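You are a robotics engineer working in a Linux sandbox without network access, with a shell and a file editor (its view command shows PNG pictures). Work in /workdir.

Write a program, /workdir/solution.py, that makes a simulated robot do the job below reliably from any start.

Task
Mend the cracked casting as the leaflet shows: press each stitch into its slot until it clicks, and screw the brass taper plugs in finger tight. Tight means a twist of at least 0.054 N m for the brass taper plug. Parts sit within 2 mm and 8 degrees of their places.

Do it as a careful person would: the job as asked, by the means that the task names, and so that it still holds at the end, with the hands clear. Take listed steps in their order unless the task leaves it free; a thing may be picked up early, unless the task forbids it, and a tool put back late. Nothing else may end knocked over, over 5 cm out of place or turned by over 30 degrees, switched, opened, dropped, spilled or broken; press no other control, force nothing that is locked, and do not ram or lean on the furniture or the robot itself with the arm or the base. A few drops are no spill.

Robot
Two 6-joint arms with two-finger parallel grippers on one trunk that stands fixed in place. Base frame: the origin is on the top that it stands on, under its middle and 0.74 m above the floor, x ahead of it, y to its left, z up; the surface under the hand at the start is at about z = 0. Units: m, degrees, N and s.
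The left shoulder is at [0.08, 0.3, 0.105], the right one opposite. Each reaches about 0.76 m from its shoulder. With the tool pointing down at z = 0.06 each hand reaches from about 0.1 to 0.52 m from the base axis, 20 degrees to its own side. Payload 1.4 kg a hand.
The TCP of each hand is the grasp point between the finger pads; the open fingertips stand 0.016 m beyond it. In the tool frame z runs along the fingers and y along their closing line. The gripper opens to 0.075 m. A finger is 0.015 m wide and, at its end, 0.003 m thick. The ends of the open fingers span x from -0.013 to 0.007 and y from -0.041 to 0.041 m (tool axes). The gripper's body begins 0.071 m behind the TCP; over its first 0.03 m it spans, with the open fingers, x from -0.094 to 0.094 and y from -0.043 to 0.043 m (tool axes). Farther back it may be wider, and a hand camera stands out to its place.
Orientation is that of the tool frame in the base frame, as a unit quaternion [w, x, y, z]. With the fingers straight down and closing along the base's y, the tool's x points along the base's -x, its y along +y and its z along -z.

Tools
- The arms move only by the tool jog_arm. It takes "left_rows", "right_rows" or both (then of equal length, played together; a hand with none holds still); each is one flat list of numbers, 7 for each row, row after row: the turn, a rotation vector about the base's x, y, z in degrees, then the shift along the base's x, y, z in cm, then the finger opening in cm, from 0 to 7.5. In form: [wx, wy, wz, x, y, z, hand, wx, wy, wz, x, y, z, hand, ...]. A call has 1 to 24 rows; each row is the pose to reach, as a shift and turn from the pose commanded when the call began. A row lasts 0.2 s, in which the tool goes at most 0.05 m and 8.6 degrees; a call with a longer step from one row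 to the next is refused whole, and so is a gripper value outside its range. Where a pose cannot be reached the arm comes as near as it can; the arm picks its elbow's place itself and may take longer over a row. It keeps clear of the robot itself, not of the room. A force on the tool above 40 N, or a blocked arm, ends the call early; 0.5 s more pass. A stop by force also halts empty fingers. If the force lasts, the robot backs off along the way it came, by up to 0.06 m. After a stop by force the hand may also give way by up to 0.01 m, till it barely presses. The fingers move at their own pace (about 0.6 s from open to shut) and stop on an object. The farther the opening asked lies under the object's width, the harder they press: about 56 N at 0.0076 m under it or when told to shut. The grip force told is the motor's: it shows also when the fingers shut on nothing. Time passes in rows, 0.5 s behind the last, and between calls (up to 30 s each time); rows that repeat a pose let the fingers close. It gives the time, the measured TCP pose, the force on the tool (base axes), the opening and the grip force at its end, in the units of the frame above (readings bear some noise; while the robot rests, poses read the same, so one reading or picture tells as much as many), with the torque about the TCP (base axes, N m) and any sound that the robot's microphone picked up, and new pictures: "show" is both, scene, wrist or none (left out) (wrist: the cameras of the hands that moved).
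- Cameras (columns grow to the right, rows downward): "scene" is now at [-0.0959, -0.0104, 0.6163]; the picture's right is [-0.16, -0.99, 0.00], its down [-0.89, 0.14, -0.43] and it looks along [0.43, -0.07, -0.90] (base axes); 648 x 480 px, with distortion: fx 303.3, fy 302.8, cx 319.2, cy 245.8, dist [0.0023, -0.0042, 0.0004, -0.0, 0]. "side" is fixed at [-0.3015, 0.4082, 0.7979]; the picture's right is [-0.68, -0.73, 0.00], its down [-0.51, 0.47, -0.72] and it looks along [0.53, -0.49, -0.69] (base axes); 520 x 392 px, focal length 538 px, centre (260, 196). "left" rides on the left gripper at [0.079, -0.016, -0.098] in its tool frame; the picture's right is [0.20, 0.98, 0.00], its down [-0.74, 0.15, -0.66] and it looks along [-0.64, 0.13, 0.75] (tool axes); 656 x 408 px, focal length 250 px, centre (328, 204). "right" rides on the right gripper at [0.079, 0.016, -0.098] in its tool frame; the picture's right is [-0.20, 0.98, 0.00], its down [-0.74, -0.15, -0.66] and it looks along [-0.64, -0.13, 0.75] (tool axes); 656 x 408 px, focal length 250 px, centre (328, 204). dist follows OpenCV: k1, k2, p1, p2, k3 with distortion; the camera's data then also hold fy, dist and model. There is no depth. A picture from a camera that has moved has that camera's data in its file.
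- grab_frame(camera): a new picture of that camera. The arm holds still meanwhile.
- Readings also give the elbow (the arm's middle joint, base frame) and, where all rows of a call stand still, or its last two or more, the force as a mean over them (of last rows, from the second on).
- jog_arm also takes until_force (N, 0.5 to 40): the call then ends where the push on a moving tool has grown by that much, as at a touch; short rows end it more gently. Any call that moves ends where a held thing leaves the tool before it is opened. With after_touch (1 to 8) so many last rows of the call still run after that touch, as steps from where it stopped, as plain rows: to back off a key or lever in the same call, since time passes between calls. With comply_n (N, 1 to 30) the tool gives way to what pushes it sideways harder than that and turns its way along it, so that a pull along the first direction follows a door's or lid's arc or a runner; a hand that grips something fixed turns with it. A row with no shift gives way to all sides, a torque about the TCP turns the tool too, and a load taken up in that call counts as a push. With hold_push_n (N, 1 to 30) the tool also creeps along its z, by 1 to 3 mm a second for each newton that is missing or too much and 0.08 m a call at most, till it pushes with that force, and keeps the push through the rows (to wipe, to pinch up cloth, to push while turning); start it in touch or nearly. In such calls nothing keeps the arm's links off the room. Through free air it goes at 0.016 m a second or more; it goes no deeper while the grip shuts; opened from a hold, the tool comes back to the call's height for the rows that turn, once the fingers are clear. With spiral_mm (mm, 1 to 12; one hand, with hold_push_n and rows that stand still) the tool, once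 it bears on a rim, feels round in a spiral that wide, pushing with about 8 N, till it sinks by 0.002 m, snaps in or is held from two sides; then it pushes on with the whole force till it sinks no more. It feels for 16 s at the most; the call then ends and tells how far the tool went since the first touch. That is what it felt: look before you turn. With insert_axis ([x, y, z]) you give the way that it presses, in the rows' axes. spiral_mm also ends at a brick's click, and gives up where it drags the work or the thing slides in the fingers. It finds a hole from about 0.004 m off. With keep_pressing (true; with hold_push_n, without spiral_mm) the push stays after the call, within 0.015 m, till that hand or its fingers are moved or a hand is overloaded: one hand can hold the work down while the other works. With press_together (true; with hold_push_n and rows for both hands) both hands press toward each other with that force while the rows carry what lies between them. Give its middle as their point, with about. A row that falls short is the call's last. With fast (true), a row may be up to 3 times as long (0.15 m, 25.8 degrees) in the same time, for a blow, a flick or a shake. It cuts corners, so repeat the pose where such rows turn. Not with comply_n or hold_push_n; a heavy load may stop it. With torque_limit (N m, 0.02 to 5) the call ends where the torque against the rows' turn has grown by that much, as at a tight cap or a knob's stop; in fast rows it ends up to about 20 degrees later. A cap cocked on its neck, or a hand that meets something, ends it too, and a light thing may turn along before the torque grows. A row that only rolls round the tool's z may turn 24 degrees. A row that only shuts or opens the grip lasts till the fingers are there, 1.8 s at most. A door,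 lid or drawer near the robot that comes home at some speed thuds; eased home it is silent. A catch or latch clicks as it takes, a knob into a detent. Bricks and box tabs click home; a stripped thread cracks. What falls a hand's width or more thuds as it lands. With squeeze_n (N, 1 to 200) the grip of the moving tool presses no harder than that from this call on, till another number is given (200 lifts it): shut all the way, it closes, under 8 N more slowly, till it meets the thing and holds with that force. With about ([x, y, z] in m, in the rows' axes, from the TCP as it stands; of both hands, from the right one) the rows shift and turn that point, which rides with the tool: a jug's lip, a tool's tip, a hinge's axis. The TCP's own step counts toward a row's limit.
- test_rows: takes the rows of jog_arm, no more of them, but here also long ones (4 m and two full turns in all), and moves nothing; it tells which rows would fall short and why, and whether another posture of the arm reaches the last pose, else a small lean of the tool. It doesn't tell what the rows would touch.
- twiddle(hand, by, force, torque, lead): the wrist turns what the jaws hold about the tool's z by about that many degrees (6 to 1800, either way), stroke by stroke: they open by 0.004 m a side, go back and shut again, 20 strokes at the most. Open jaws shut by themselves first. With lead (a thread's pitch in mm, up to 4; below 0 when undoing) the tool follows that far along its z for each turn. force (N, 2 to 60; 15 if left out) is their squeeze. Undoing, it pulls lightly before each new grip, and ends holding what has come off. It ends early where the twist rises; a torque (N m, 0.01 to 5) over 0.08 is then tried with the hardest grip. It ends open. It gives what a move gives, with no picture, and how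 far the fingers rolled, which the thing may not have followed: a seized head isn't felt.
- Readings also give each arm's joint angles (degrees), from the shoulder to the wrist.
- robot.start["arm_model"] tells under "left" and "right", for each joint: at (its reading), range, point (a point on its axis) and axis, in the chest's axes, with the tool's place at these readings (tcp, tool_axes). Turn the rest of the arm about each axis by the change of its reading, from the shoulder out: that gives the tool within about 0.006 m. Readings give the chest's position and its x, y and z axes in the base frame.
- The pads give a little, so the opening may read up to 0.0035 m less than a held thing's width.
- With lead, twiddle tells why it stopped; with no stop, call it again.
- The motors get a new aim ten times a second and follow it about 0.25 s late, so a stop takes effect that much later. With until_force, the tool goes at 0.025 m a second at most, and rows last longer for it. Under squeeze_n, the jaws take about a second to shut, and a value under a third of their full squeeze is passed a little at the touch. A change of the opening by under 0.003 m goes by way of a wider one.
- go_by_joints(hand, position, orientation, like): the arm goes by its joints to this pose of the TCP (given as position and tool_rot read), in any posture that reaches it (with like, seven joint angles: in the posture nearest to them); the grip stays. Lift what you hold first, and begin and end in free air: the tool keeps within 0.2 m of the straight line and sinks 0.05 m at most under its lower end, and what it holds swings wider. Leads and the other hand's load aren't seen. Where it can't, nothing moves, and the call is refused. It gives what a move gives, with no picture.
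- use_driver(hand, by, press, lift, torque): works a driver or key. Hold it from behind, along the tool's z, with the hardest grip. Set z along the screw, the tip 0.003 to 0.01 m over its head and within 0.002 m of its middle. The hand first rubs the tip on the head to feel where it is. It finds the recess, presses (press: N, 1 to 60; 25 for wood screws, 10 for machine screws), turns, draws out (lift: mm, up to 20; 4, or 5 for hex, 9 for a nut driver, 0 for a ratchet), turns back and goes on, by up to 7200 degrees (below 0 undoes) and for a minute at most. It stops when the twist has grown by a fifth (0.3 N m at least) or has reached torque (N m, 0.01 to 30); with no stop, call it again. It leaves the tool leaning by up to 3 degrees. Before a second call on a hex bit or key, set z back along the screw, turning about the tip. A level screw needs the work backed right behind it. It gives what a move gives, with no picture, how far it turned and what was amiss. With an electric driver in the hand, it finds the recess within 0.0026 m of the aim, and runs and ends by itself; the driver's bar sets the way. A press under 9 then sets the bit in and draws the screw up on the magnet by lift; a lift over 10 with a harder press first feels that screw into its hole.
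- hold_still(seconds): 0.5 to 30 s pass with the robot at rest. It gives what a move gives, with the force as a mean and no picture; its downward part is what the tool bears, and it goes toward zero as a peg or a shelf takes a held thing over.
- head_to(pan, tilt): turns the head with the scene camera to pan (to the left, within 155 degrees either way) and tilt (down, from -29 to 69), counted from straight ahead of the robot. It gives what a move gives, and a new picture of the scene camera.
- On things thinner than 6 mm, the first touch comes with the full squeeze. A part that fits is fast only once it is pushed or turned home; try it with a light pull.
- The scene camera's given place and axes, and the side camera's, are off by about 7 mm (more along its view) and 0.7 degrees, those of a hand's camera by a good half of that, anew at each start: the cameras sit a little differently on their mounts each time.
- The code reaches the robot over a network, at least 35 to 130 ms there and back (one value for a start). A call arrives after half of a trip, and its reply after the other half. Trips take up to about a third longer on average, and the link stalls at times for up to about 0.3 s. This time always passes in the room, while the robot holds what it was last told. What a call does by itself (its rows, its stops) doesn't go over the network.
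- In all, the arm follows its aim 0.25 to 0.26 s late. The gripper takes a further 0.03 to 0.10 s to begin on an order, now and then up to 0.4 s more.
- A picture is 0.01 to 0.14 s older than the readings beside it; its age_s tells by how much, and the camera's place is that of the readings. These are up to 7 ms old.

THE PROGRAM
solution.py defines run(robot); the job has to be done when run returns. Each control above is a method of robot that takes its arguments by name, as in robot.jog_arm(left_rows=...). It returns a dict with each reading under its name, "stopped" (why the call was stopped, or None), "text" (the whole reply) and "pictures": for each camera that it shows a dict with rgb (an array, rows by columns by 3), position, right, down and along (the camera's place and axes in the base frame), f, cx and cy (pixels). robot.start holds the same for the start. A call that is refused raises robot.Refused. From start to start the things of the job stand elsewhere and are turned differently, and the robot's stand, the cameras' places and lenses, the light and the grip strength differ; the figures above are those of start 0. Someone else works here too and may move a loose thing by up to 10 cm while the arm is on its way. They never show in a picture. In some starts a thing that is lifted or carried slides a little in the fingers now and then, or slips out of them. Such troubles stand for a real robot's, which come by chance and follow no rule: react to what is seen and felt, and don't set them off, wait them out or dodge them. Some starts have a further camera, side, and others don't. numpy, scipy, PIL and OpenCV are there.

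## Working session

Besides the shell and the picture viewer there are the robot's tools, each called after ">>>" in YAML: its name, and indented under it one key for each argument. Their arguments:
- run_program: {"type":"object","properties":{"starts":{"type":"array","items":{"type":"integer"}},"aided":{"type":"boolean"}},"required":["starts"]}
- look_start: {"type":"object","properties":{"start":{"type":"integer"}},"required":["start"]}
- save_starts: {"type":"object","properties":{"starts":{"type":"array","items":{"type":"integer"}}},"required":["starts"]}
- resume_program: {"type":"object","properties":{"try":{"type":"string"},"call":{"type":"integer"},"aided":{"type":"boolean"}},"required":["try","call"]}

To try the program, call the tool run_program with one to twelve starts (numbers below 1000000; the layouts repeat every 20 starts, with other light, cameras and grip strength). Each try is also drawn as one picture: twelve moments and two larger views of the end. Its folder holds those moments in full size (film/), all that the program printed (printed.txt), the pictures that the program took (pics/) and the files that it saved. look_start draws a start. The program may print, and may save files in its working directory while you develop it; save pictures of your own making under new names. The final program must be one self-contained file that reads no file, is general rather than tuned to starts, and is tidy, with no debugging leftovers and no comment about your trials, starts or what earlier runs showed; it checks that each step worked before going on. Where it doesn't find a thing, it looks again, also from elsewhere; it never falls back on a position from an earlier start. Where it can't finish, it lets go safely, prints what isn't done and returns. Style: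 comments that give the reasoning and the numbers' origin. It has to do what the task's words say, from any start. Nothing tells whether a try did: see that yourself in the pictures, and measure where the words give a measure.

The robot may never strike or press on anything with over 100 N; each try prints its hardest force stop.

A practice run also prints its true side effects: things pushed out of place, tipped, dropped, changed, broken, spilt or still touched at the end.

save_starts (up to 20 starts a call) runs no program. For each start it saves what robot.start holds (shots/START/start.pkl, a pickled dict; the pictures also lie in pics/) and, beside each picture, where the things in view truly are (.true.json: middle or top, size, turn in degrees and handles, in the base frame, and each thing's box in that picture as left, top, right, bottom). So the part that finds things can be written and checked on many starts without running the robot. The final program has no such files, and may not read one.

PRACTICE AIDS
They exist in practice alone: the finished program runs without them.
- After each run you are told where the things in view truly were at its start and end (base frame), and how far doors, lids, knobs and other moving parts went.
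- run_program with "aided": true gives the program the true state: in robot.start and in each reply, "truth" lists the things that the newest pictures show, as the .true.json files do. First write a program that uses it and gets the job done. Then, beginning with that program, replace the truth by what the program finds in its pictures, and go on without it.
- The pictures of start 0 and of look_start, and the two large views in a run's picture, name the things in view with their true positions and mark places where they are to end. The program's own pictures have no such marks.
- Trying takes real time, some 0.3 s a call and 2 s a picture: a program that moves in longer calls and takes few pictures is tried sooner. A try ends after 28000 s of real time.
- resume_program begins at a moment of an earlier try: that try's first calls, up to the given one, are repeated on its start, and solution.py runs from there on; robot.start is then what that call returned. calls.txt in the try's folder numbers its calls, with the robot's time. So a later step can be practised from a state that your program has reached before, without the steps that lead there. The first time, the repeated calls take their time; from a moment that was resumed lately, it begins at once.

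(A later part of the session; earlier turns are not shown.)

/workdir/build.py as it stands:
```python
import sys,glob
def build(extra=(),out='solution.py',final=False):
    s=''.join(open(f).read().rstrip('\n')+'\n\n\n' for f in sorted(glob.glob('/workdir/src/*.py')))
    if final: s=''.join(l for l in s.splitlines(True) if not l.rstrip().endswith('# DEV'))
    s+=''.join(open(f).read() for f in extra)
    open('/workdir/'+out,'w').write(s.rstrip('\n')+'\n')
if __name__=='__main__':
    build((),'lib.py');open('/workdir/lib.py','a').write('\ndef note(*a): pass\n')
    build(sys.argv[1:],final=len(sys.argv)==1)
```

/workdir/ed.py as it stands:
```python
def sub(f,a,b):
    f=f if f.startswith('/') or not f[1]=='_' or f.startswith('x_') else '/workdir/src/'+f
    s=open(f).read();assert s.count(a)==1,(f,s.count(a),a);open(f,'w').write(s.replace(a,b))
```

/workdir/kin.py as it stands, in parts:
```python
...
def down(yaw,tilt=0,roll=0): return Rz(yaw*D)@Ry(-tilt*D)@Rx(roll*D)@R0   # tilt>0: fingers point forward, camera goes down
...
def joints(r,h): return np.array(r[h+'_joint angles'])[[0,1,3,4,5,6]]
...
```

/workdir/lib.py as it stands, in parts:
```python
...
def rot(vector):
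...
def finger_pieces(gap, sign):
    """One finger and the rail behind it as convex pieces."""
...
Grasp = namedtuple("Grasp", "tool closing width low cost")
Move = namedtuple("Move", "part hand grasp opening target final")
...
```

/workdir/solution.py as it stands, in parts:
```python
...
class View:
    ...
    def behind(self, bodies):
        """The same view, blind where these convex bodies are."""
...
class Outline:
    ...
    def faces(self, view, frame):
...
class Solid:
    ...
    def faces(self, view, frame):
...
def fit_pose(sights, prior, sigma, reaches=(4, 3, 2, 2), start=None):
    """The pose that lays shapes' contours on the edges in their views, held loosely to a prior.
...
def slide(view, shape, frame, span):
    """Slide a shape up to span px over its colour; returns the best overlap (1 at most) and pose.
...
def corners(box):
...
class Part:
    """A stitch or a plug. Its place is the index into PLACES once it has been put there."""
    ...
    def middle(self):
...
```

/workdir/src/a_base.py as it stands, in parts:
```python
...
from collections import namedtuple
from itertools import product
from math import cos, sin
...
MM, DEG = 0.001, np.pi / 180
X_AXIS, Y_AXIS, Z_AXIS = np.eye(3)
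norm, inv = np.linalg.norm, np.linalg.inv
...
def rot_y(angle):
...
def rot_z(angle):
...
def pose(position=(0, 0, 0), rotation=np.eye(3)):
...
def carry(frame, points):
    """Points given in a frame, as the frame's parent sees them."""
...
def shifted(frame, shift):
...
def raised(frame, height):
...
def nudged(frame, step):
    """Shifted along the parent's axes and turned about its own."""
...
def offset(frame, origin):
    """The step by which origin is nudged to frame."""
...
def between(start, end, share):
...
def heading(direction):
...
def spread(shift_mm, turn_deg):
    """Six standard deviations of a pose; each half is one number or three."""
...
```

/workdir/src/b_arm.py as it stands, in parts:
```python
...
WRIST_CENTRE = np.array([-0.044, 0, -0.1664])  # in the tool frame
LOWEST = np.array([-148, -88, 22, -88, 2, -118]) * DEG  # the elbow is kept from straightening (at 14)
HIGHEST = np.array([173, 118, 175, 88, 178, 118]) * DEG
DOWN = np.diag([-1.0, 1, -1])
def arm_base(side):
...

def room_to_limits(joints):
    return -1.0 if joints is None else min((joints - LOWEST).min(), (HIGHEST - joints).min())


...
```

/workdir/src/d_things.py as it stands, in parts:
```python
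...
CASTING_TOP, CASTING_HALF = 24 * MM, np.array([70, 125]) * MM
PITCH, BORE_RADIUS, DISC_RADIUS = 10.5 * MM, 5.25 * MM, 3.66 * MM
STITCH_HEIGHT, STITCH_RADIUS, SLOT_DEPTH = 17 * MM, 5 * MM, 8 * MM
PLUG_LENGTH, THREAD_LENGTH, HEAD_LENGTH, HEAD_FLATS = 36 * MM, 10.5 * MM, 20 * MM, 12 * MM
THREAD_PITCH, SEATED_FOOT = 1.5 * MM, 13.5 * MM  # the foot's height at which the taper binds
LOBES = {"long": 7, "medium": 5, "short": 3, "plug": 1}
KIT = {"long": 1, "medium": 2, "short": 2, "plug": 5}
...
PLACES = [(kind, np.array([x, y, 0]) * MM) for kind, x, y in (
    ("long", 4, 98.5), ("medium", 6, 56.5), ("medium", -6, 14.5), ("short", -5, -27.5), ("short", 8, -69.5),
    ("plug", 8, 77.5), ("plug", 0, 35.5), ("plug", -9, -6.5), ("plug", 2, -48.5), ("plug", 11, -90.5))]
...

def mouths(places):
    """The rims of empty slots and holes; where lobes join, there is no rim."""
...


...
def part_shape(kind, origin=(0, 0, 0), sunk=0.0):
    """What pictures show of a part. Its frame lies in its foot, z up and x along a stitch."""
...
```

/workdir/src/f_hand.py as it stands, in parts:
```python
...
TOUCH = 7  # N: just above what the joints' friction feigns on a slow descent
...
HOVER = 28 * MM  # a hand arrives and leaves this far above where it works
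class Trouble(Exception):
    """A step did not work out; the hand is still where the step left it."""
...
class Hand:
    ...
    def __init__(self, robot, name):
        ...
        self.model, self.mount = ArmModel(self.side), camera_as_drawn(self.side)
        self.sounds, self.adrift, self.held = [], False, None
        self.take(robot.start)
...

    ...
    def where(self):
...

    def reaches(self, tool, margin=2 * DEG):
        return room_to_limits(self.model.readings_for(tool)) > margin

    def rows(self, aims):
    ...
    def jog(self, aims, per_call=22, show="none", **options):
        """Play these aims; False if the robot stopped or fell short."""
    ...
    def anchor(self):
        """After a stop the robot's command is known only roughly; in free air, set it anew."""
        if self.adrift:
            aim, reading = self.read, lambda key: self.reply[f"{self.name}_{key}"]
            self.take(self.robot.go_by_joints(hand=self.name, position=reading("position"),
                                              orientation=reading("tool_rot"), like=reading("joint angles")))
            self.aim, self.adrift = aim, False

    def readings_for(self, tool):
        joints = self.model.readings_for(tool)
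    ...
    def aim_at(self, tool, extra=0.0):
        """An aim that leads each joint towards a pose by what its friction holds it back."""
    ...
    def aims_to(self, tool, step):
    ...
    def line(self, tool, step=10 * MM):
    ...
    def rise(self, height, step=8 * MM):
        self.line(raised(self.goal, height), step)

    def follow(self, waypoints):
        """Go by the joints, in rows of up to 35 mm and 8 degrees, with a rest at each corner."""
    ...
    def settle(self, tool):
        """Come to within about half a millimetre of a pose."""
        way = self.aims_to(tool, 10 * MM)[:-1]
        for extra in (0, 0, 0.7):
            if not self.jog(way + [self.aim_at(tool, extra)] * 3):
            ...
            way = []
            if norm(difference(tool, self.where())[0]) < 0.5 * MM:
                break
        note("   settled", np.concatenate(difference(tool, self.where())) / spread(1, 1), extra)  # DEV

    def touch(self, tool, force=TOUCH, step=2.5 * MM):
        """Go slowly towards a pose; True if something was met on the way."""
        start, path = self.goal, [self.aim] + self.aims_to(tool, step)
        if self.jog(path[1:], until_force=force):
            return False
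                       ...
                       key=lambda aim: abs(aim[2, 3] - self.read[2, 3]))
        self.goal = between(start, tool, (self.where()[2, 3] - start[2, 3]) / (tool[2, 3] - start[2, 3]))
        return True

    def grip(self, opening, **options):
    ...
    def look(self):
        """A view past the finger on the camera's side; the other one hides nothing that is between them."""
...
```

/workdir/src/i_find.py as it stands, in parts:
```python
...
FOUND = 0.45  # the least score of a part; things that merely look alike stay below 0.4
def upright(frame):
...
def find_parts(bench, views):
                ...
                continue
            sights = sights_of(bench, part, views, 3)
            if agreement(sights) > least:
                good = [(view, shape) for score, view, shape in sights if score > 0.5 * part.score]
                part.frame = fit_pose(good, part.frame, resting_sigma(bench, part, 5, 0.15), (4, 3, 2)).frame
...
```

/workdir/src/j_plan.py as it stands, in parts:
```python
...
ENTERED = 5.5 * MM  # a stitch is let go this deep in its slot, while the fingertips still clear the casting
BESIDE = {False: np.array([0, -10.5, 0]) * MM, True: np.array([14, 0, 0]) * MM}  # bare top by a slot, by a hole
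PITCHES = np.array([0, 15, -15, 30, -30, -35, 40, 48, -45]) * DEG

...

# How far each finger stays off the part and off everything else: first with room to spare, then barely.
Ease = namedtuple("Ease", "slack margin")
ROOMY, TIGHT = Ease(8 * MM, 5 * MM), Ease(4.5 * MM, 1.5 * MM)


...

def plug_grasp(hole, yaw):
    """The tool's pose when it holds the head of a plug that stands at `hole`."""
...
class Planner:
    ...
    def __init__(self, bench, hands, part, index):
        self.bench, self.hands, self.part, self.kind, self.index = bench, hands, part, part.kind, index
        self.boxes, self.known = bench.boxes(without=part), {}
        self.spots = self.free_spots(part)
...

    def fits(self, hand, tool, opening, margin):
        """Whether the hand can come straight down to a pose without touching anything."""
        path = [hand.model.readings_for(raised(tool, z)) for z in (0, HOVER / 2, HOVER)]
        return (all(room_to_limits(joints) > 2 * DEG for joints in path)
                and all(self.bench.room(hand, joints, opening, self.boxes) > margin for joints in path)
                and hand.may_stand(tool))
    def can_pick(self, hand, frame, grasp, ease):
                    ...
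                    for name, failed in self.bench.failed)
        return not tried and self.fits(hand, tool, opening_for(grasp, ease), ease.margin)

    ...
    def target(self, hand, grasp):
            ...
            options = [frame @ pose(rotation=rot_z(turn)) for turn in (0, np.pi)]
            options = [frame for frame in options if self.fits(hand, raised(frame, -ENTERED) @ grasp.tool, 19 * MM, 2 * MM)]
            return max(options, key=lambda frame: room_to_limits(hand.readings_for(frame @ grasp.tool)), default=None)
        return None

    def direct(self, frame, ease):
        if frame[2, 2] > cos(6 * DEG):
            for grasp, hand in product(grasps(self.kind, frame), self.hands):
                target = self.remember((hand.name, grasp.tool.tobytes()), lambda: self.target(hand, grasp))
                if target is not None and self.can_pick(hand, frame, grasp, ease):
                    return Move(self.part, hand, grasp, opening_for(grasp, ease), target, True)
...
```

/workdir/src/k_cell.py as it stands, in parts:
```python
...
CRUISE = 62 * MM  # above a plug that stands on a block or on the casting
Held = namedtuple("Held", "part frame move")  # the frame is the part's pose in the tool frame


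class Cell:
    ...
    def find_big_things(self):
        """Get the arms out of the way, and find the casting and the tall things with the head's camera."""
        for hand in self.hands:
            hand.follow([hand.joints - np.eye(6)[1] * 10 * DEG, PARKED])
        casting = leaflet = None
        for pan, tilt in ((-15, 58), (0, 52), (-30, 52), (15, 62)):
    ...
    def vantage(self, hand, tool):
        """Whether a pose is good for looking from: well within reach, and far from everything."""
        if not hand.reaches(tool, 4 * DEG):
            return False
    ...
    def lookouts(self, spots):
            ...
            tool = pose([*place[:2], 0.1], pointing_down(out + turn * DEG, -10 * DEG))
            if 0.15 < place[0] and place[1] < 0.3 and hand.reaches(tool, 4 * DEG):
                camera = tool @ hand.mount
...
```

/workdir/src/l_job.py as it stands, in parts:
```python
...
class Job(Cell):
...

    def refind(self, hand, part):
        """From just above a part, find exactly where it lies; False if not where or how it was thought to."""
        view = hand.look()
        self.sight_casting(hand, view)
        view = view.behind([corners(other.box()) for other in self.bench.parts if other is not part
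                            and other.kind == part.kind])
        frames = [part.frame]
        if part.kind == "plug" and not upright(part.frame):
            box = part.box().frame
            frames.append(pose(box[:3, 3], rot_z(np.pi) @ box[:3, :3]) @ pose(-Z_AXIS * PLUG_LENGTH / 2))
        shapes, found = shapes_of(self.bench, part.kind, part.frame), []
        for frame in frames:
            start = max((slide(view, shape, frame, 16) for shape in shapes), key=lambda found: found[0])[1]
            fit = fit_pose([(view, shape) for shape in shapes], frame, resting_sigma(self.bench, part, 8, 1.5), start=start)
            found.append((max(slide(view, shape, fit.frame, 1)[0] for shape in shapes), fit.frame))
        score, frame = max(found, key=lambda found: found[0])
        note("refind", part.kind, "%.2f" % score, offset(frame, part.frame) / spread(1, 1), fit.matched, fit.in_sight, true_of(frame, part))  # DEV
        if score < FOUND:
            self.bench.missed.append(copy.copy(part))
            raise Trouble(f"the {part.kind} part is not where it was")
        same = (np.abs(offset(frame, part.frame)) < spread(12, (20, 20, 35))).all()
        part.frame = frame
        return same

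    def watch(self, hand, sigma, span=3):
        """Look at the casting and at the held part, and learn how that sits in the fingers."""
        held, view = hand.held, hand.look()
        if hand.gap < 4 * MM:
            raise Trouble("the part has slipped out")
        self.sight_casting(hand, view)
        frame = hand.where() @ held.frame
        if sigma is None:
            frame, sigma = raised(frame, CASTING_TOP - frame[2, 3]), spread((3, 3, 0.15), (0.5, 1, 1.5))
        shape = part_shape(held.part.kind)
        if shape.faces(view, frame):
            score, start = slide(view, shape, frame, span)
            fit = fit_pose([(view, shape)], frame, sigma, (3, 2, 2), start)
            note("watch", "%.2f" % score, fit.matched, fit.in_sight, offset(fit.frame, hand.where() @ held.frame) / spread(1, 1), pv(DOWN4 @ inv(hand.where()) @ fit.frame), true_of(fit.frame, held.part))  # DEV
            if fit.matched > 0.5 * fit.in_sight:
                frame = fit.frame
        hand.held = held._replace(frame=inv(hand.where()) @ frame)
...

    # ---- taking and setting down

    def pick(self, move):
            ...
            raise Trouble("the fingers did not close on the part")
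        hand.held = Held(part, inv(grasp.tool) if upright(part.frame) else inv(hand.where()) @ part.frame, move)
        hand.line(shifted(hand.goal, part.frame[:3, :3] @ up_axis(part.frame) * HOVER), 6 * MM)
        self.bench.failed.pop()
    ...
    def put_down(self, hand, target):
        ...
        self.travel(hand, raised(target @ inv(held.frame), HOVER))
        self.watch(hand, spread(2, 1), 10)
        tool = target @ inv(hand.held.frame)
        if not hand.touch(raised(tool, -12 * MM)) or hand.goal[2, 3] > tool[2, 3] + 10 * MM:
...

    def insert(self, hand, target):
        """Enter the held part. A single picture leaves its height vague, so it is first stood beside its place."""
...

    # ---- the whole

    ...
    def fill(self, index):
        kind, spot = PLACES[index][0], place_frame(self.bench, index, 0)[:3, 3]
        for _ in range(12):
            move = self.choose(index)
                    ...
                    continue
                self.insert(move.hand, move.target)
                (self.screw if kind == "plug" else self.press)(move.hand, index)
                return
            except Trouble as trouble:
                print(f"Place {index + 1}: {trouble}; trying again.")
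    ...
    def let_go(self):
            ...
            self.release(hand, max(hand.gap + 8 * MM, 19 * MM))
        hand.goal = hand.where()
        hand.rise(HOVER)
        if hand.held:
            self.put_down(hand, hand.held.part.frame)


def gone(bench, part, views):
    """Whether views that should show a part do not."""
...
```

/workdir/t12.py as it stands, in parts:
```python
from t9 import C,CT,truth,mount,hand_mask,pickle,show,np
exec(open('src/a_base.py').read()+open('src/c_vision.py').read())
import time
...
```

```bash
cd /workdir; cp -r src src_old1; python3 - <<'E'
from ed import sub
# arm
sub('b_arm.py','[-148, -88, 22, -88, 2, -118]','[-148, -88, 18, -88, 2, -118]')
# hand
sub('f_hand.py','self.sounds, self.adrift, self.held = [], False, None','self.sounds, self.adrift, self.held = [], True, None')
sub('f_hand.py','''        if self.adrift:
            aim, reading = self.read, lambda key: self.reply[f"{self.name}_{key}"]
            self.take(self.robot.go_by_joints(hand=self.name, position=reading("position"),
                                              orientation=reading("tool_rot"), like=reading("joint angles")))
            self.aim, self.adrift = aim, False
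''','''        if self.adrift:
            aim, reading = self.read, lambda key: self.reply[f"{self.name}_{key}"]
            with suppress(self.robot.Refused):
                self.take(self.robot.go_by_joints(hand=self.name, position=reading("position"),
                                                  orientation=reading("tool_rot"), like=reading("joint angles")))
                self.aim, self.adrift = aim, False
''')
sub('a_base.py','from itertools','from contextlib import suppress\nfrom itertools')
sub('f_hand.py','''        self.line(raised(self.goal, height), step)
''','''        self.line(raised(self.goal, height), step)
        self.anchor()
''')
sub('f_hand.py','''        """Come to within about half a millimetre of a pose."""
        way = self.aims_to(tool, 10 * MM)[:-1]
        for extra in (0, 0, 0.7):''','''        """Come to within about a millimetre of a pose; the joints stick and slip by as much."""
        way = self.aims_to(tool, 10 * MM)[:-1]
        for extra in (0, 0.3):''')
sub('f_hand.py','< 0.5 * MM:\n                break','< 0.7 * MM:\n                break')
sub('f_hand.py','''    def touch(self, tool, force=TOUCH, step=2.5 * MM):
        """Go slowly towards a pose; True if something was met on the way."""
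        start, path = self.goal, [self.aim] + self.aims_to(tool, step)
''','''    def push(self, tool, force):
        """Go slowly down towards a pose; True if the push grew by this force on the way."""
        start, path = self.goal, [self.aim] + self.aims_to(tool, 2 * MM)
''')
sub('f_hand.py','''        self.goal = between(start, tool, (self.where()[2, 3] - start[2, 3]) / (tool[2, 3] - start[2, 3]))
        return True
''','''        self.goal = raised(tool, self.where()[2, 3] - tool[2, 3])
        return True

    def touch(self, tool):
        """True if something is met on the way down. Friction may feign that, but not twice at one height."""
        height = np.inf
        while self.push(tool, TOUCH):
            if height - self.goal[2, 3] < 1 * MM:
                return True
            height = self.goal[2, 3]
        return False
''')
sub('f_hand.py','        start, path = self.goal, [self.aim] + self.aims_to(tool, 2 * MM)\n','        path = [self.aim] + self.aims_to(tool, 2 * MM)\n')
sub('f_hand.py','''    def reaches(self, tool, margin=2 * DEG):
        return room_to_limits(self.model.readings_for(tool)) > margin
''','''    def reaches(self, tool, margin):
        return room_to_limits(self.model.readings_for(tool), margin) > 0
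''')
sub('b_arm.py','''def room_to_limits(joints):
    return -1.0 if joints is None else min((joints - LOWEST).min(), (HIGHEST - joints).min())
''','''def room_to_limits(joints, margin=0.0):
    return -1.0 if joints is None else min((joints - LOWEST - margin).min(), (HIGHEST - joints - margin).min())
''')
sub('k_cell.py','if not hand.reaches(tool, 4 * DEG):','if not hand.reaches(tool, 6 * DEG):')
sub('k_cell.py','and hand.reaches(tool, 4 * DEG):','and hand.reaches(tool, 6 * DEG):')
sub('k_cell.py','''        for hand in self.hands:
            hand.follow([hand.joints''','''        for hand in self.hands:
            hand.anchor()
            hand.follow([hand.joints''')
# things
sub('d_things.py','''def mouths(places):''','''def look_alikes(kind, frame):
    """A row of lobes looks much the same when it is shifted by one of them."""
    return [frame @ pose(X_AXIS * lobes * PITCH) for lobes in ((0,) if kind == "plug" else (0, -1, 1))]


def mouths(places):''')
sub('i_find.py','''            sights = sights_of(bench, part, views, 3)
            if agreement(sights) > least:
''','''            alikes = [Part(part.kind, frame, part.score) for frame in look_alikes(part.kind, part.frame)]
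            part, sights = max(((alike, sights_of(bench, alike, views, 3)) for alike in alikes),
                               key=lambda pair: agreement(pair[1]))
            if agreement(sights) > least:
''')
# planner
sub('j_plan.py','''# How far each finger stays off the part and off everything else: first with room to spare, then barely.
Ease = namedtuple("Ease", "slack margin")
ROOMY, TIGHT = Ease(8 * MM, 5 * MM), Ease(4.5 * MM, 1.5 * MM)
''','''# How far each finger stays off the part and off everything else, and how far the elbow stays from
# straight, where its friction makes the hand jerky: first with room to spare, then barely.
Ease = namedtuple("Ease", "slack margin bend")
ROOMY, TIGHT = Ease(8 * MM, 5 * MM, 15 * DEG), Ease(4.5 * MM, 1.5 * MM, 7 * DEG)
''')
sub('j_plan.py','''    def fits(self, hand, tool, opening, margin):''','''    def fits(self, hand, tool, opening, margin, bend=ROOMY.bend):''')
sub('j_plan.py','''        return (all(room_to_limits(joints) > 2 * DEG for joints in path)
''','''        return (all(room_to_limits(joints, 3 * DEG) > 0 and joints[2] > LOWEST[2] + bend for joints in path)
''')
sub('j_plan.py','self.fits(hand, tool, opening_for(grasp, ease), ease.margin)','self.fits(hand, tool, opening_for(grasp, ease), ease.margin, ease.bend)')
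sub('j_plan.py','''        self.bench, self.hands, self.part, self.kind, self.index = bench, hands, part, part.kind, index
''','''        self.bench, self.part, self.kind, self.index = bench, part, part.kind, index
        self.hands = nearest_first(hands, part.middle())
''')
sub('j_plan.py','''            options = [frame for frame in options if self.fits(hand, raised(frame, -ENTERED) @ grasp.tool, 19 * MM, 2 * MM)]
''','''            options = [frame for frame in options if self.fits(hand, raised(frame, -ENTERED) @ grasp.tool, 19 * MM, 2 * MM)
                       and self.fits(hand, beside(self.bench, self.kind, frame) @ grasp.tool, 12 * MM, 2 * MM)]
''')
sub('j_plan.py','''        if frame[2, 2] > cos(6 * DEG):
            for grasp, hand in product(grasps(self.kind, frame), self.hands):
                target = self.remember((hand.name, grasp.tool.tobytes()), lambda: self.target(hand, grasp))
''','''        """Only the arm that is nearer to the place is steady enough there."""
        hand = nearest_first(self.hands, place_frame(self.bench, self.index, 0)[:3, 3])[0]
        if frame[2, 2] > cos(6 * DEG):
            for grasp in grasps(self.kind, frame):
                target = self.remember(grasp.tool.tobytes(), lambda: self.target(hand, grasp))
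''')
sub('j_plan.py','''def plug_grasp(hole, yaw):''','''def beside(bench, kind, frame):
    """A pose on the bare top of the casting: between a slot and the next hole, or next to a hole."""
    return shifted(frame, bench.casting[:3, :3] @ (X_AXIS * 14 * MM if kind == "plug" else -Y_AXIS * 10.5 * MM))


def nearest_first(hands, point):
    return sorted(hands, key=lambda hand: norm(point - arm_base(hand.side)))


def plug_grasp(hole, yaw):''')
sub('j_plan.py','''BESIDE = {False: np.array([0, -10.5, 0]) * MM, True: np.array([14, 0, 0]) * MM}  # bare top by a slot, by a hole
''','')
sub('k_cell.py','''Held = namedtuple("Held", "part frame move")  # the frame is the part's pose in the tool frame
''','''
# A held part's pose in the tool frame, as it is believed to be and as the camera last gave it.
Held = namedtuple("Held", "part move frame seen")
''')

s=open('src/l_job.py').read()
a=s.index('    def refind(');b=s.index('    # ---- taking and setting down')
s=s[:a]+'''    def refind(self, hand, part):
        """From just above a part, find exactly where it lies; False if not where or how it was thought to."""
        view = hand.look()
        self.sight_casting(hand, view)
        view = view.behind([corners(other.box()) for other in self.bench.parts if other is not part
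                            and other.kind == part.kind])
        frames = look_alikes(part.kind, part.frame)
        if part.kind == "plug" and not upright(part.frame):
            box = part.box().frame
            frames.append(pose(box[:3, 3], rot_z(np.pi) @ box[:3, :3]) @ pose(-Z_AXIS * PLUG_LENGTH / 2))
        shapes, found = shapes_of(self.bench, part.kind, part.frame), []
        for frame in frames:
            start = max((slide(view, shape, frame, 12) for shape in shapes), key=lambda found: found[0])[1]
            fit = fit_pose([(view, shape) for shape in shapes], frame, resting_sigma(self.bench, part, 8, 1.5), start=start)
            score = max(slide(view, shape, fit.frame, 1)[0] for shape in shapes)
            found.append((score + 0.02 * (frame is frames[0]), fit.frame))
        score, frame = max(found, key=lambda found: found[0])
        note("refind", part.kind, ["%.2f" % f[0] for f in found], offset(frame, part.frame) / spread(1, 1), true_of(frame, part))  # DEV
        if score < FOUND:
            self.bench.missed.append(copy.copy(part))
            raise Trouble(f"the {part.kind} part is not where it was")
        same = (np.abs(offset(frame, part.frame)) < spread(7, (12, 12, 25))).all()
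        part.frame = frame
        return same

    def watch(self, hand, standing=False):
        """Look at the casting and at the held part, and return the part's pose.

        One picture tells well whether the part has slid in the fingers, but leaves its distance
        vague by a millimetre or two. That is made good while it is `standing` on the casting.
        """
        held, view = hand.held, hand.look()
        if hand.gap < 4 * MM:
            raise Trouble("the part has slipped out")
        self.sight_casting(hand, view)
        seen = find_in_fingers(hand, view)
        if seen is not None and (np.abs(offset(seen, held.seen)) > spread(2, 3)).any():
            note("SLID", offset(seen, held.seen) / spread(1, 1))  # DEV
            held = held._replace(frame=seen @ inv(held.seen) @ held.frame, seen=seen)
        frame = hand.where() @ held.frame
        if standing:
            frame = raised(frame, CASTING_TOP - frame[2, 3])
            shape = part_shape(held.part.kind)
            fit = fit_pose([(view, shape)], frame, spread((3, 3, 0.1), (0.5, 1, 1.5)), (3, 2, 2), slide(view, shape, frame, 8)[1])
            frame = fit.frame if fit.matched > 0.4 * fit.in_sight else frame
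            note("   standing", fit.matched, fit.in_sight, offset(frame, hand.where() @ held.frame) / spread(1, 1))  # DEV
            held = held._replace(frame=inv(hand.where()) @ frame, seen=held.seen if seen is None else seen)
        hand.held = held
        note("watch", pv(DOWN4 @ held.frame), None if seen is None else pv(DOWN4 @ seen), true_of(frame, held.part))  # DEV
        return frame

'''+s[b:]
s=s.replace('''        hand.held = Held(part, inv(grasp.tool) if upright(part.frame) else inv(hand.where()) @ part.frame, move)
''','''        # The fingers centre the part and turn it square to them, but leave it where it is along their width.
        frame = inv(grasp.tool)
        frame[[0, 2], 3] = (inv(hand.where()) @ part.frame)[[0, 2], 3]
        hand.held = Held(part, move, frame, frame)
''')
s=s.replace('''        self.watch(hand, spread(2, 1), 10)
        tool = target''','''        self.watch(hand)
        tool = target''')
a=s.index('    def insert(');b=s.index('    # ---- the whole')
s=s[:a]+'''    def land(self, hand, frame, depth):
        """Lower the held part from 9 mm above a pose until it touches, or until it is so deep below it."""
        tool = frame @ inv(hand.held.frame)
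        hand.settle(raised(tool, 9 * MM))
        return hand.touch(raised(tool, -depth))

    def insert(self, hand, target):
        """Enter the held part, after a trial landing beside its place.

        A slot or hole takes it only within about 1 mm. The arm is off by more than that, but by
        much the same each time: so each landing is aimed to make up for the misses before it.
        """
        kind, level = hand.held.part.kind, np.array([1, 1, 0, 0, 0, hand.held.part.kind != "plug"])
        trial = beside(self.bench, kind, target)
        self.travel(hand, raised(trial @ inv(hand.held.frame), HOVER))
        self.watch(hand)
        if not self.land(hand, trial, 10 * MM):
            raise Trouble("the casting was not where it should be")
        lead, depth = offset(trial, self.watch(hand, standing=True)) * level, 0.0
        for count in range(14):
            # After three misses the pictures may be off too, so spiral outwards, to 2 mm at the last.
            wanted = shifted(target, rot_z(2.4 * count)[:, 0] * 0.6 * MM * np.sqrt(max(count - 2, 0)))
            hand.rise(depth + 6 * MM)
            tips = carry(target @ inv(hand.held.frame), TIP_CORNERS)[:, 2].min() - CASTING_TOP
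            self.land(hand, nudged(wanted, lead), min(ENTERED + 1 * MM, tips - 1 * MM))
            frame = self.watch(hand)
            depth = max(CASTING_TOP - frame[2, 3], 0)
            note("LANDED", count, "lead", lead / spread(1, 1), "at", offset(frame, target) / spread(1, 1), "tips", tips / MM)  # DEV
            if depth > (THREAD_BEGINS / 2 if kind == "plug" else 2.5 * MM) and norm((frame - target)[:2, 3]) < 2.5 * MM:
                return
            lead += 0.7 * offset(wanted, frame) * level
        raise Trouble("the part does not go in")

    def press(self, hand, index, heard):
        """Let go of a stitch that has entered, and press on its middle until it clicks."""
        part, tool = hand.held.part, hand.goal
        self.release(hand, 19 * MM)
        part.frame, part.place = place_frame(self.bench, index, CASTING_TOP - SLOT_DEPTH), index
        tips = TIP_CORNERS @ tool[:3, :3].T
        tip = tips[tips[:, 2] < tips[:, 2].min() + 1 * MM].mean(0)
        tool = pose(carry(part.frame, Z_AXIS * STITCH_HEIGHT) - tip, tool[:3, :3])
        hand.rise(18 * MM)
        hand.grip(0)
        self.sight_casting(hand, hand.look())
        for force in (14, 24, 34):
            hand.settle(raised(tool, 6 * MM))
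            hand.push(raised(tool, -15 * MM), force)
            note("pressed", force, offset(hand.where(), tool) / spread(1, 1))  # DEV
            if any("snap" in sound or "click" in sound for sound in hand.sounds[heard:]):
                hand.rise(HOVER)
                return
        raise Trouble("the stitch did not click")

    def twist(self, hand, hole, angle, step):
        """Turn the hand clockwise about the hole, sinking with the thread; returns how far it got.

        Until the thread has caught, the hand also aims 1.5 mm lower, which presses with about 4 N.
        """
        start, push = hand.goal, 1.5 * MM * (hole[2, 3] > CASTING_TOP - THREAD_BEGINS - THREAD_PITCH)
        tools = [raised(hole @ pose(rotation=rot_z(-turn)) @ inv(hole) @ start, -push - THREAD_PITCH * turn / (2 * np.pi))
                 for turn in np.linspace(0, angle, int(angle / step) + 2)[1:]]
        hand.goal = tools[-1]
        if hand.jog([hand.aim_at(tool) for tool in tools], per_call=24, torque_limit=TWIST):
            return angle
        if "torque" not in str(hand.reply["stopped"]):
            raise Trouble("the hand was held up")
        return min((heading(start[:3, 0]) - heading(hand.goal[:3, 0]) + 20 * DEG) % (2 * np.pi) - 20 * DEG, angle - 0.1 * DEG)

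    def plug_foot(self, hand, index):
        """The height of the foot of a plug that stands in its hole between the open fingers."""
        view, frame = hand.look(), place_frame(self.bench, index, 0)
        self.sight_casting(hand, view)
        frame[:3, :3] = rot_z(heading(hand.where()[:3, 0]))
        score, foot = max((slide(view, part_shape("plug", sunk=CASTING_TOP - z), raised(frame, z), 1)[0], z)
                          for z in np.arange(12, 25) * MM)
        fit = fit_pose([(view, part_shape("plug", sunk=CASTING_TOP - foot))], raised(frame, foot),
                       spread((0.3, 0.3, 2), (0.3, 0.3, 15)))
        note("foot", "%.2f" % score, foot / MM, fit.frame[2, 3] / MM, fit.matched, fit.in_sight, true_of(fit.frame, Part("plug", frame)))  # DEV
        if score < FOUND:
            raise Trouble("the plug does not stand in its hole")
        return fit.frame[2, 3]

    def screw(self, hand, index):
        """Screw a plug that has entered home, stroke by stroke.

        It is tight when the twist stops a stroke, then stops a slow one at once, and the plug is seen to be down.
        """
        part = hand.held.part
        first, length = Planner(self.bench, self.hands, part, index).stroke(hand)
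        foot, yaw, stopped = CASTING_TOP - THREAD_BEGINS, first, False
        for stroke in range(round(10 * 2 * np.pi / length)):
            angle = min(yaw - first + length, 44 * DEG if stopped else length)
            turned = self.twist(hand, place_frame(self.bench, index, foot), angle, (2 if stopped else 6.5) * DEG)
            tight, stopped = stopped and turned < angle, turned < angle
            self.release(hand, 22 * MM)
            foot, yaw = foot - THREAD_PITCH * turned / (2 * np.pi), yaw - turned
            note("stroke", stroke, turned / DEG, foot / MM, hand.reply[hand.name + "_moment"])  # DEV
            if tight or stroke % 4 == 0:
                foot = self.plug_foot(hand, index)
            part.frame, part.place = place_frame(self.bench, index, foot), index
            if tight and foot < SEATED_FOOT + 1.2 * MM:
                hand.rise(HOVER)
                return
            # Going back by whole sixths of a turn keeps the pads on the flats of the hex.
            sixths = int((first - yaw + 1 * DEG) / (60 * DEG))
            back = [plug_grasp(part.frame, yaw + k * 20 * DEG) for k in range(3 * sixths + 1)]
            hand.goal, yaw = back[-1], yaw + sixths * 60 * DEG
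            if not hand.jog([hand.aim_at(tool) for tool in back], fast=True):
                raise Trouble("the hand was held up")
            hand.settle(back[-1])
            hand.grip(0, squeeze_n=FINGER_TIGHT)
            if hand.gap < 8 * MM:
                raise Trouble("the plug does not stand in its hole")
        raise Trouble("the plug does not come tight")

'''+s[b:]
s=s.replace('''                self.insert(move.hand, move.target)
                (self.screw if kind == "plug" else self.press)(move.hand, index)
                return
''','''                heard = len(move.hand.sounds)
                self.insert(move.hand, move.target)
                return self.screw(move.hand, index) if kind == "plug" else self.press(move.hand, index, heard)
''')
s=s.replace('''        kind, spot = PLACES[index][0], place_frame(self.bench, index, 0)[:3, 3]
''','''        kind = PLACES[index][0]
''')
s=s.replace('''        hand.goal = hand.where()
        hand.rise(HOVER)
''','''        hand.goal = hand.where()
        for height in (HOVER, HOVER / 2):
            if hand.reaches(raised(hand.goal, height), 0):
                hand.rise(height)
                break
''')
s=s.replace('''def gone(bench''','''def find_in_fingers(hand, view):
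    """The held part's pose in the tool frame, or None if the camera can't make it out.

    Between flat pads it can only slide, and turn about the closing line.
    """
    kind, closing, flip = hand.held.part.kind, hand.held.move.grasp.closing, pose(rotation=DOWN)
    view, shape, last = copy.copy(view), part_shape(kind), flip @ hand.held.seen
    view.camera = flip @ hand.mount
    if not shape.faces(view, last):
        return None
    pad, sigma = flip @ pose(PAD), spread((6, 1, 6), 1.2 + 8 * closing ** 2)
    for turns, span in (([0], 8), (range(-30, 31, 6), 24)):
        frames = [pad @ pose(rotation=rot_y(turn * DEG)) @ inv(pad) @ frame
                  for frame in look_alikes(kind, last) for turn in turns]
        tries = [(*slide(view, shape, frame, span), frame) for frame in frames]
        _, start, frame = max(tries, key=lambda found: found[0] - 3 * norm((found[1] - last)[:3, 3]))
        fit = fit_pose([(view, shape)], frame, sigma, (4, 3, 2, 2), start)
        note("   in fingers", "%.2f" % _, fit.matched, fit.in_sight)  # DEV
        if fit.matched > max(0.55 * fit.in_sight, 9):
            return flip @ fit.frame
    return None


def gone(bench''')
open('src/l_job.py','w').write(s)
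sub('d_things.py','''THREAD_PITCH, SEATED_FOOT = 1.5 * MM, 13.5 * MM  # the foot's height at which the taper binds
''','''THREAD_PITCH, THREAD_BEGINS = 1.5 * MM, 1.5 * MM  # a plug drops this deep into its hole
SEATED_FOOT = 13.5 * MM  # the height of its foot when the taper binds, six turns later
''')
E
python3 build.py x_dev.py; python3 -c "import solution"; grep -n "BESIDE\|\.touch(\|reaches(" solution.py
```

```text
702:    def reaches(self, tool, margin):
1536:        if not hand.reaches(tool, 6 * DEG):
1569:            if 0.15 < place[0] and place[1] < 0.3 and hand.reaches(tool, 6 * DEG):
1702:        if hand.touch(raised(tool, -6 * MM * grasp.low)):
1726:        if not hand.touch(raised(tool, -12 * MM)) or hand.goal[2, 3] > tool[2, 3] + 10 * MM:
1742:        return hand.touch(raised(tool, -depth))
1900:            if hand.reaches(raised(hand.goal, height), 0):
```

```bash
cd /workdir; cat > t30.py <<'E'
from t26 import *
import re,types,solution
np.set_printoptions(precision=1)
solution.note=lambda *a:None
rng=np.random.default_rng(0)
for run in ('021_start7','021_start9'):
    P=views(run);N=open(f'runs/{run}/notes.txt').read().splitlines()
    for i,l in enumerate(N):
        w=l.split()
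        if len(w)>3 and w[1]=='MOVE': kind=w[3];n=0
        if len(w)>1 and w[1]=='watch':
            n+=1
            if n>1: continue
            t=float(w[0]);d=min(P,key=lambda d:abs(d['t']-t));v,rgb=view_of(d)
            q=np.array(re.findall(r'\[([^\]]*)\]',l)[1].split(),float);H=DOWN4@pose(q[:3]*MM,rot(q[3:]*DEG))
            v1=v.behind([carry(d['tool'],p) for p in finger_pieces(d['gap'],-d['side'])])
            ref=None;out=[]
            for dx,dz,a in ((0,0,0),(2,0,0),(0,3,0),(-4,2,0),(0,0,8),(2,2,-15),(7,0,0),(0,0,25)):
                S=pose(PAD)@pose([dx*MM,0,dz*MM],rot_y(a*DEG))@pose(-PAD)@H
                hand=types.SimpleNamespace(mount=d['mount'],held=Held(Part(kind,S),Move(None,None,Grasp(None,Y_AXIS,0,0,0),0,0,0),S,S))
                t0=time.time();r=find_in_fingers(hand,v1)
                if ref is None: ref=r
                out.append('None' if r is None else '%.1f/%.1f'%(norm(offset(r,ref)[:3])/MM,norm(offset(r,ref)[3:])/DEG))
            print(kind,pv(DOWN4@ref),out,'%.1fs'%(time.time()-t0))
E
python3 t30.py
```

```text
long [ -8.7  -0.2 -24.1  24.2  -0.7 178.3] ['0.0/0.0', '0.1/0.0', '0.1/0.1', '0.3/0.1', '0.8/0.4', '1.0/0.5', '0.3/0.1', '0.1/0.0'] 0.1s
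medium [  2.7  -0.1 -25.8  -0.2   1.1  -0.4] ['0.0/0.0', '0.3/0.2', '0.2/0.1', '0.8/0.5', '0.6/0.4', '1.3/0.9', '0.5/0.4', '0.4/0.2'] 0.1s
medium [ 15.6   0.2 -24.7  -0.   -0.6   0.6] ['0.0/0.0', '0.5/0.3', '1.0/0.5', '2.1/1.2', '0.8/0.7', '1.4/1.2', '1.1/0.7', '0.1/0.1'] 0.0s
short [ -8.2   0.1 -23.1  24.5   0.6 178.2] ['0.0/0.0', '0.7/0.3', '0.9/0.3', '1.3/0.4', '5.7/2.0', '7.0/2.7', '1.8/0.6', '5.6/2.0'] 0.0s
short [  6.2   0.1 -25.   -0.1  -0.   -0.3] ['0.0/0.0', '0.9/0.5', '1.1/0.5', '2.1/1.1', '1.3/0.8', '2.0/1.4', '1.1/0.6', '0.3/0.2'] 0.0s
plug [  1.4  -0.5 -45.4   0.2  -1.6  -0.2] ['0.0/0.0', '1.7/0.3', '0.7/0.3', '1.0/0.7', 'None', '1.2/0.1', '3.0/1.5', '2.3/1.0'] 0.0s
long [  5.1  -0.1 -24.1  -0.2  -0.2  -0.3] ['0.0/0.0', '0.1/0.1', '0.1/0.1', '0.3/0.2', '0.2/0.2', '0.7/0.5', '0.1/0.1', '0.2/0.2'] 0.1s
medium [  5.8  -0.  -24.9  -0.3   0.6   0.2] ['0.0/0.0', '0.1/0.1', '0.0/0.0', '1.1/0.5', '0.5/0.3', '2.4/1.3', '0.4/0.2', '2.3/1.2'] 0.1s
medium [ 12.3  -0.4 -28.1   0.1 -16.6   0. ] ['0.0/0.0', '0.3/0.3', '0.2/0.2', '0.6/0.6', '0.6/0.6', '0.6/0.8', '0.0/0.1', '1.0/1.0'] 0.1s
short [  4.5   0.2 -23.6  -0.   -0.6   0.6] ['0.0/0.0', '0.3/0.2', '1.2/0.7', '2.0/1.2', '1.2/0.7', '2.1/1.3', '1.0/0.6', '4.5/2.3'] 0.0s
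short [  7.1  -0.  -24.   -0.1  -0.1   0.2] ['0.0/0.0', '0.7/0.4', '1.3/0.6', '2.3/1.2', '1.2/0.7', '2.0/1.1', '1.4/0.7', '5.7/2.7'] 0.0s
plug [  0.2   0.3 -43.   -0.2  -0.1   0.4] ['0.0/0.0', '0.4/0.4', '0.5/0.3', '0.1/0.1', '0.6/0.2', '1.3/1.6', '3.2/1.7', '0.2/0.2'] 0.0s
```

```bash
cd /workdir; python3 - <<'E'
from ed import sub
sub('l_job.py','''        self.watch(hand)
        if not self.land(hand, trial, 10 * MM):
            raise Trouble("the casting was not where it should be")
        lead, depth = offset(trial, self.watch(hand, standing=True)) * level, 0.0
        for count in range(14):
            # After three misses the pictures may be off too, so spiral outwards, to 2 mm at the last.
            wanted = shifted(target, rot_z(2.4 * count)[:, 0] * 0.6 * MM * np.sqrt(max(count - 2, 0)))
            hand.rise(depth + 6 * MM)
            tips''','''        self.watch(hand)
        tried = None
        for count in range(14):
            if hand.held.seen is not tried:  # at first, and whenever the part has slid in the fingers
                if not self.land(hand, trial, 12 * MM):
                    raise Trouble("the casting was not where it should be")
                lead, tried = offset(trial, self.watch(hand, standing=True)) * level, hand.held.seen
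                hand.rise(6 * MM)
            # After three misses the pictures may be off too, so spiral outwards, to 2 mm at the last.
            wanted = shifted(target, rot_z(2.4 * count)[:, 0] * 0.6 * MM * np.sqrt(max(count - 2, 0)))
            tips''')
sub('l_job.py','''            lead += 0.7 * offset(wanted, frame) * level
''','''            lead += 0.7 * offset(wanted, frame) * level
            hand.rise(depth + 6 * MM)
''')
E
python3 build.py x_dev.py; python3 -c "import solution"
```

```text
(no output)
```

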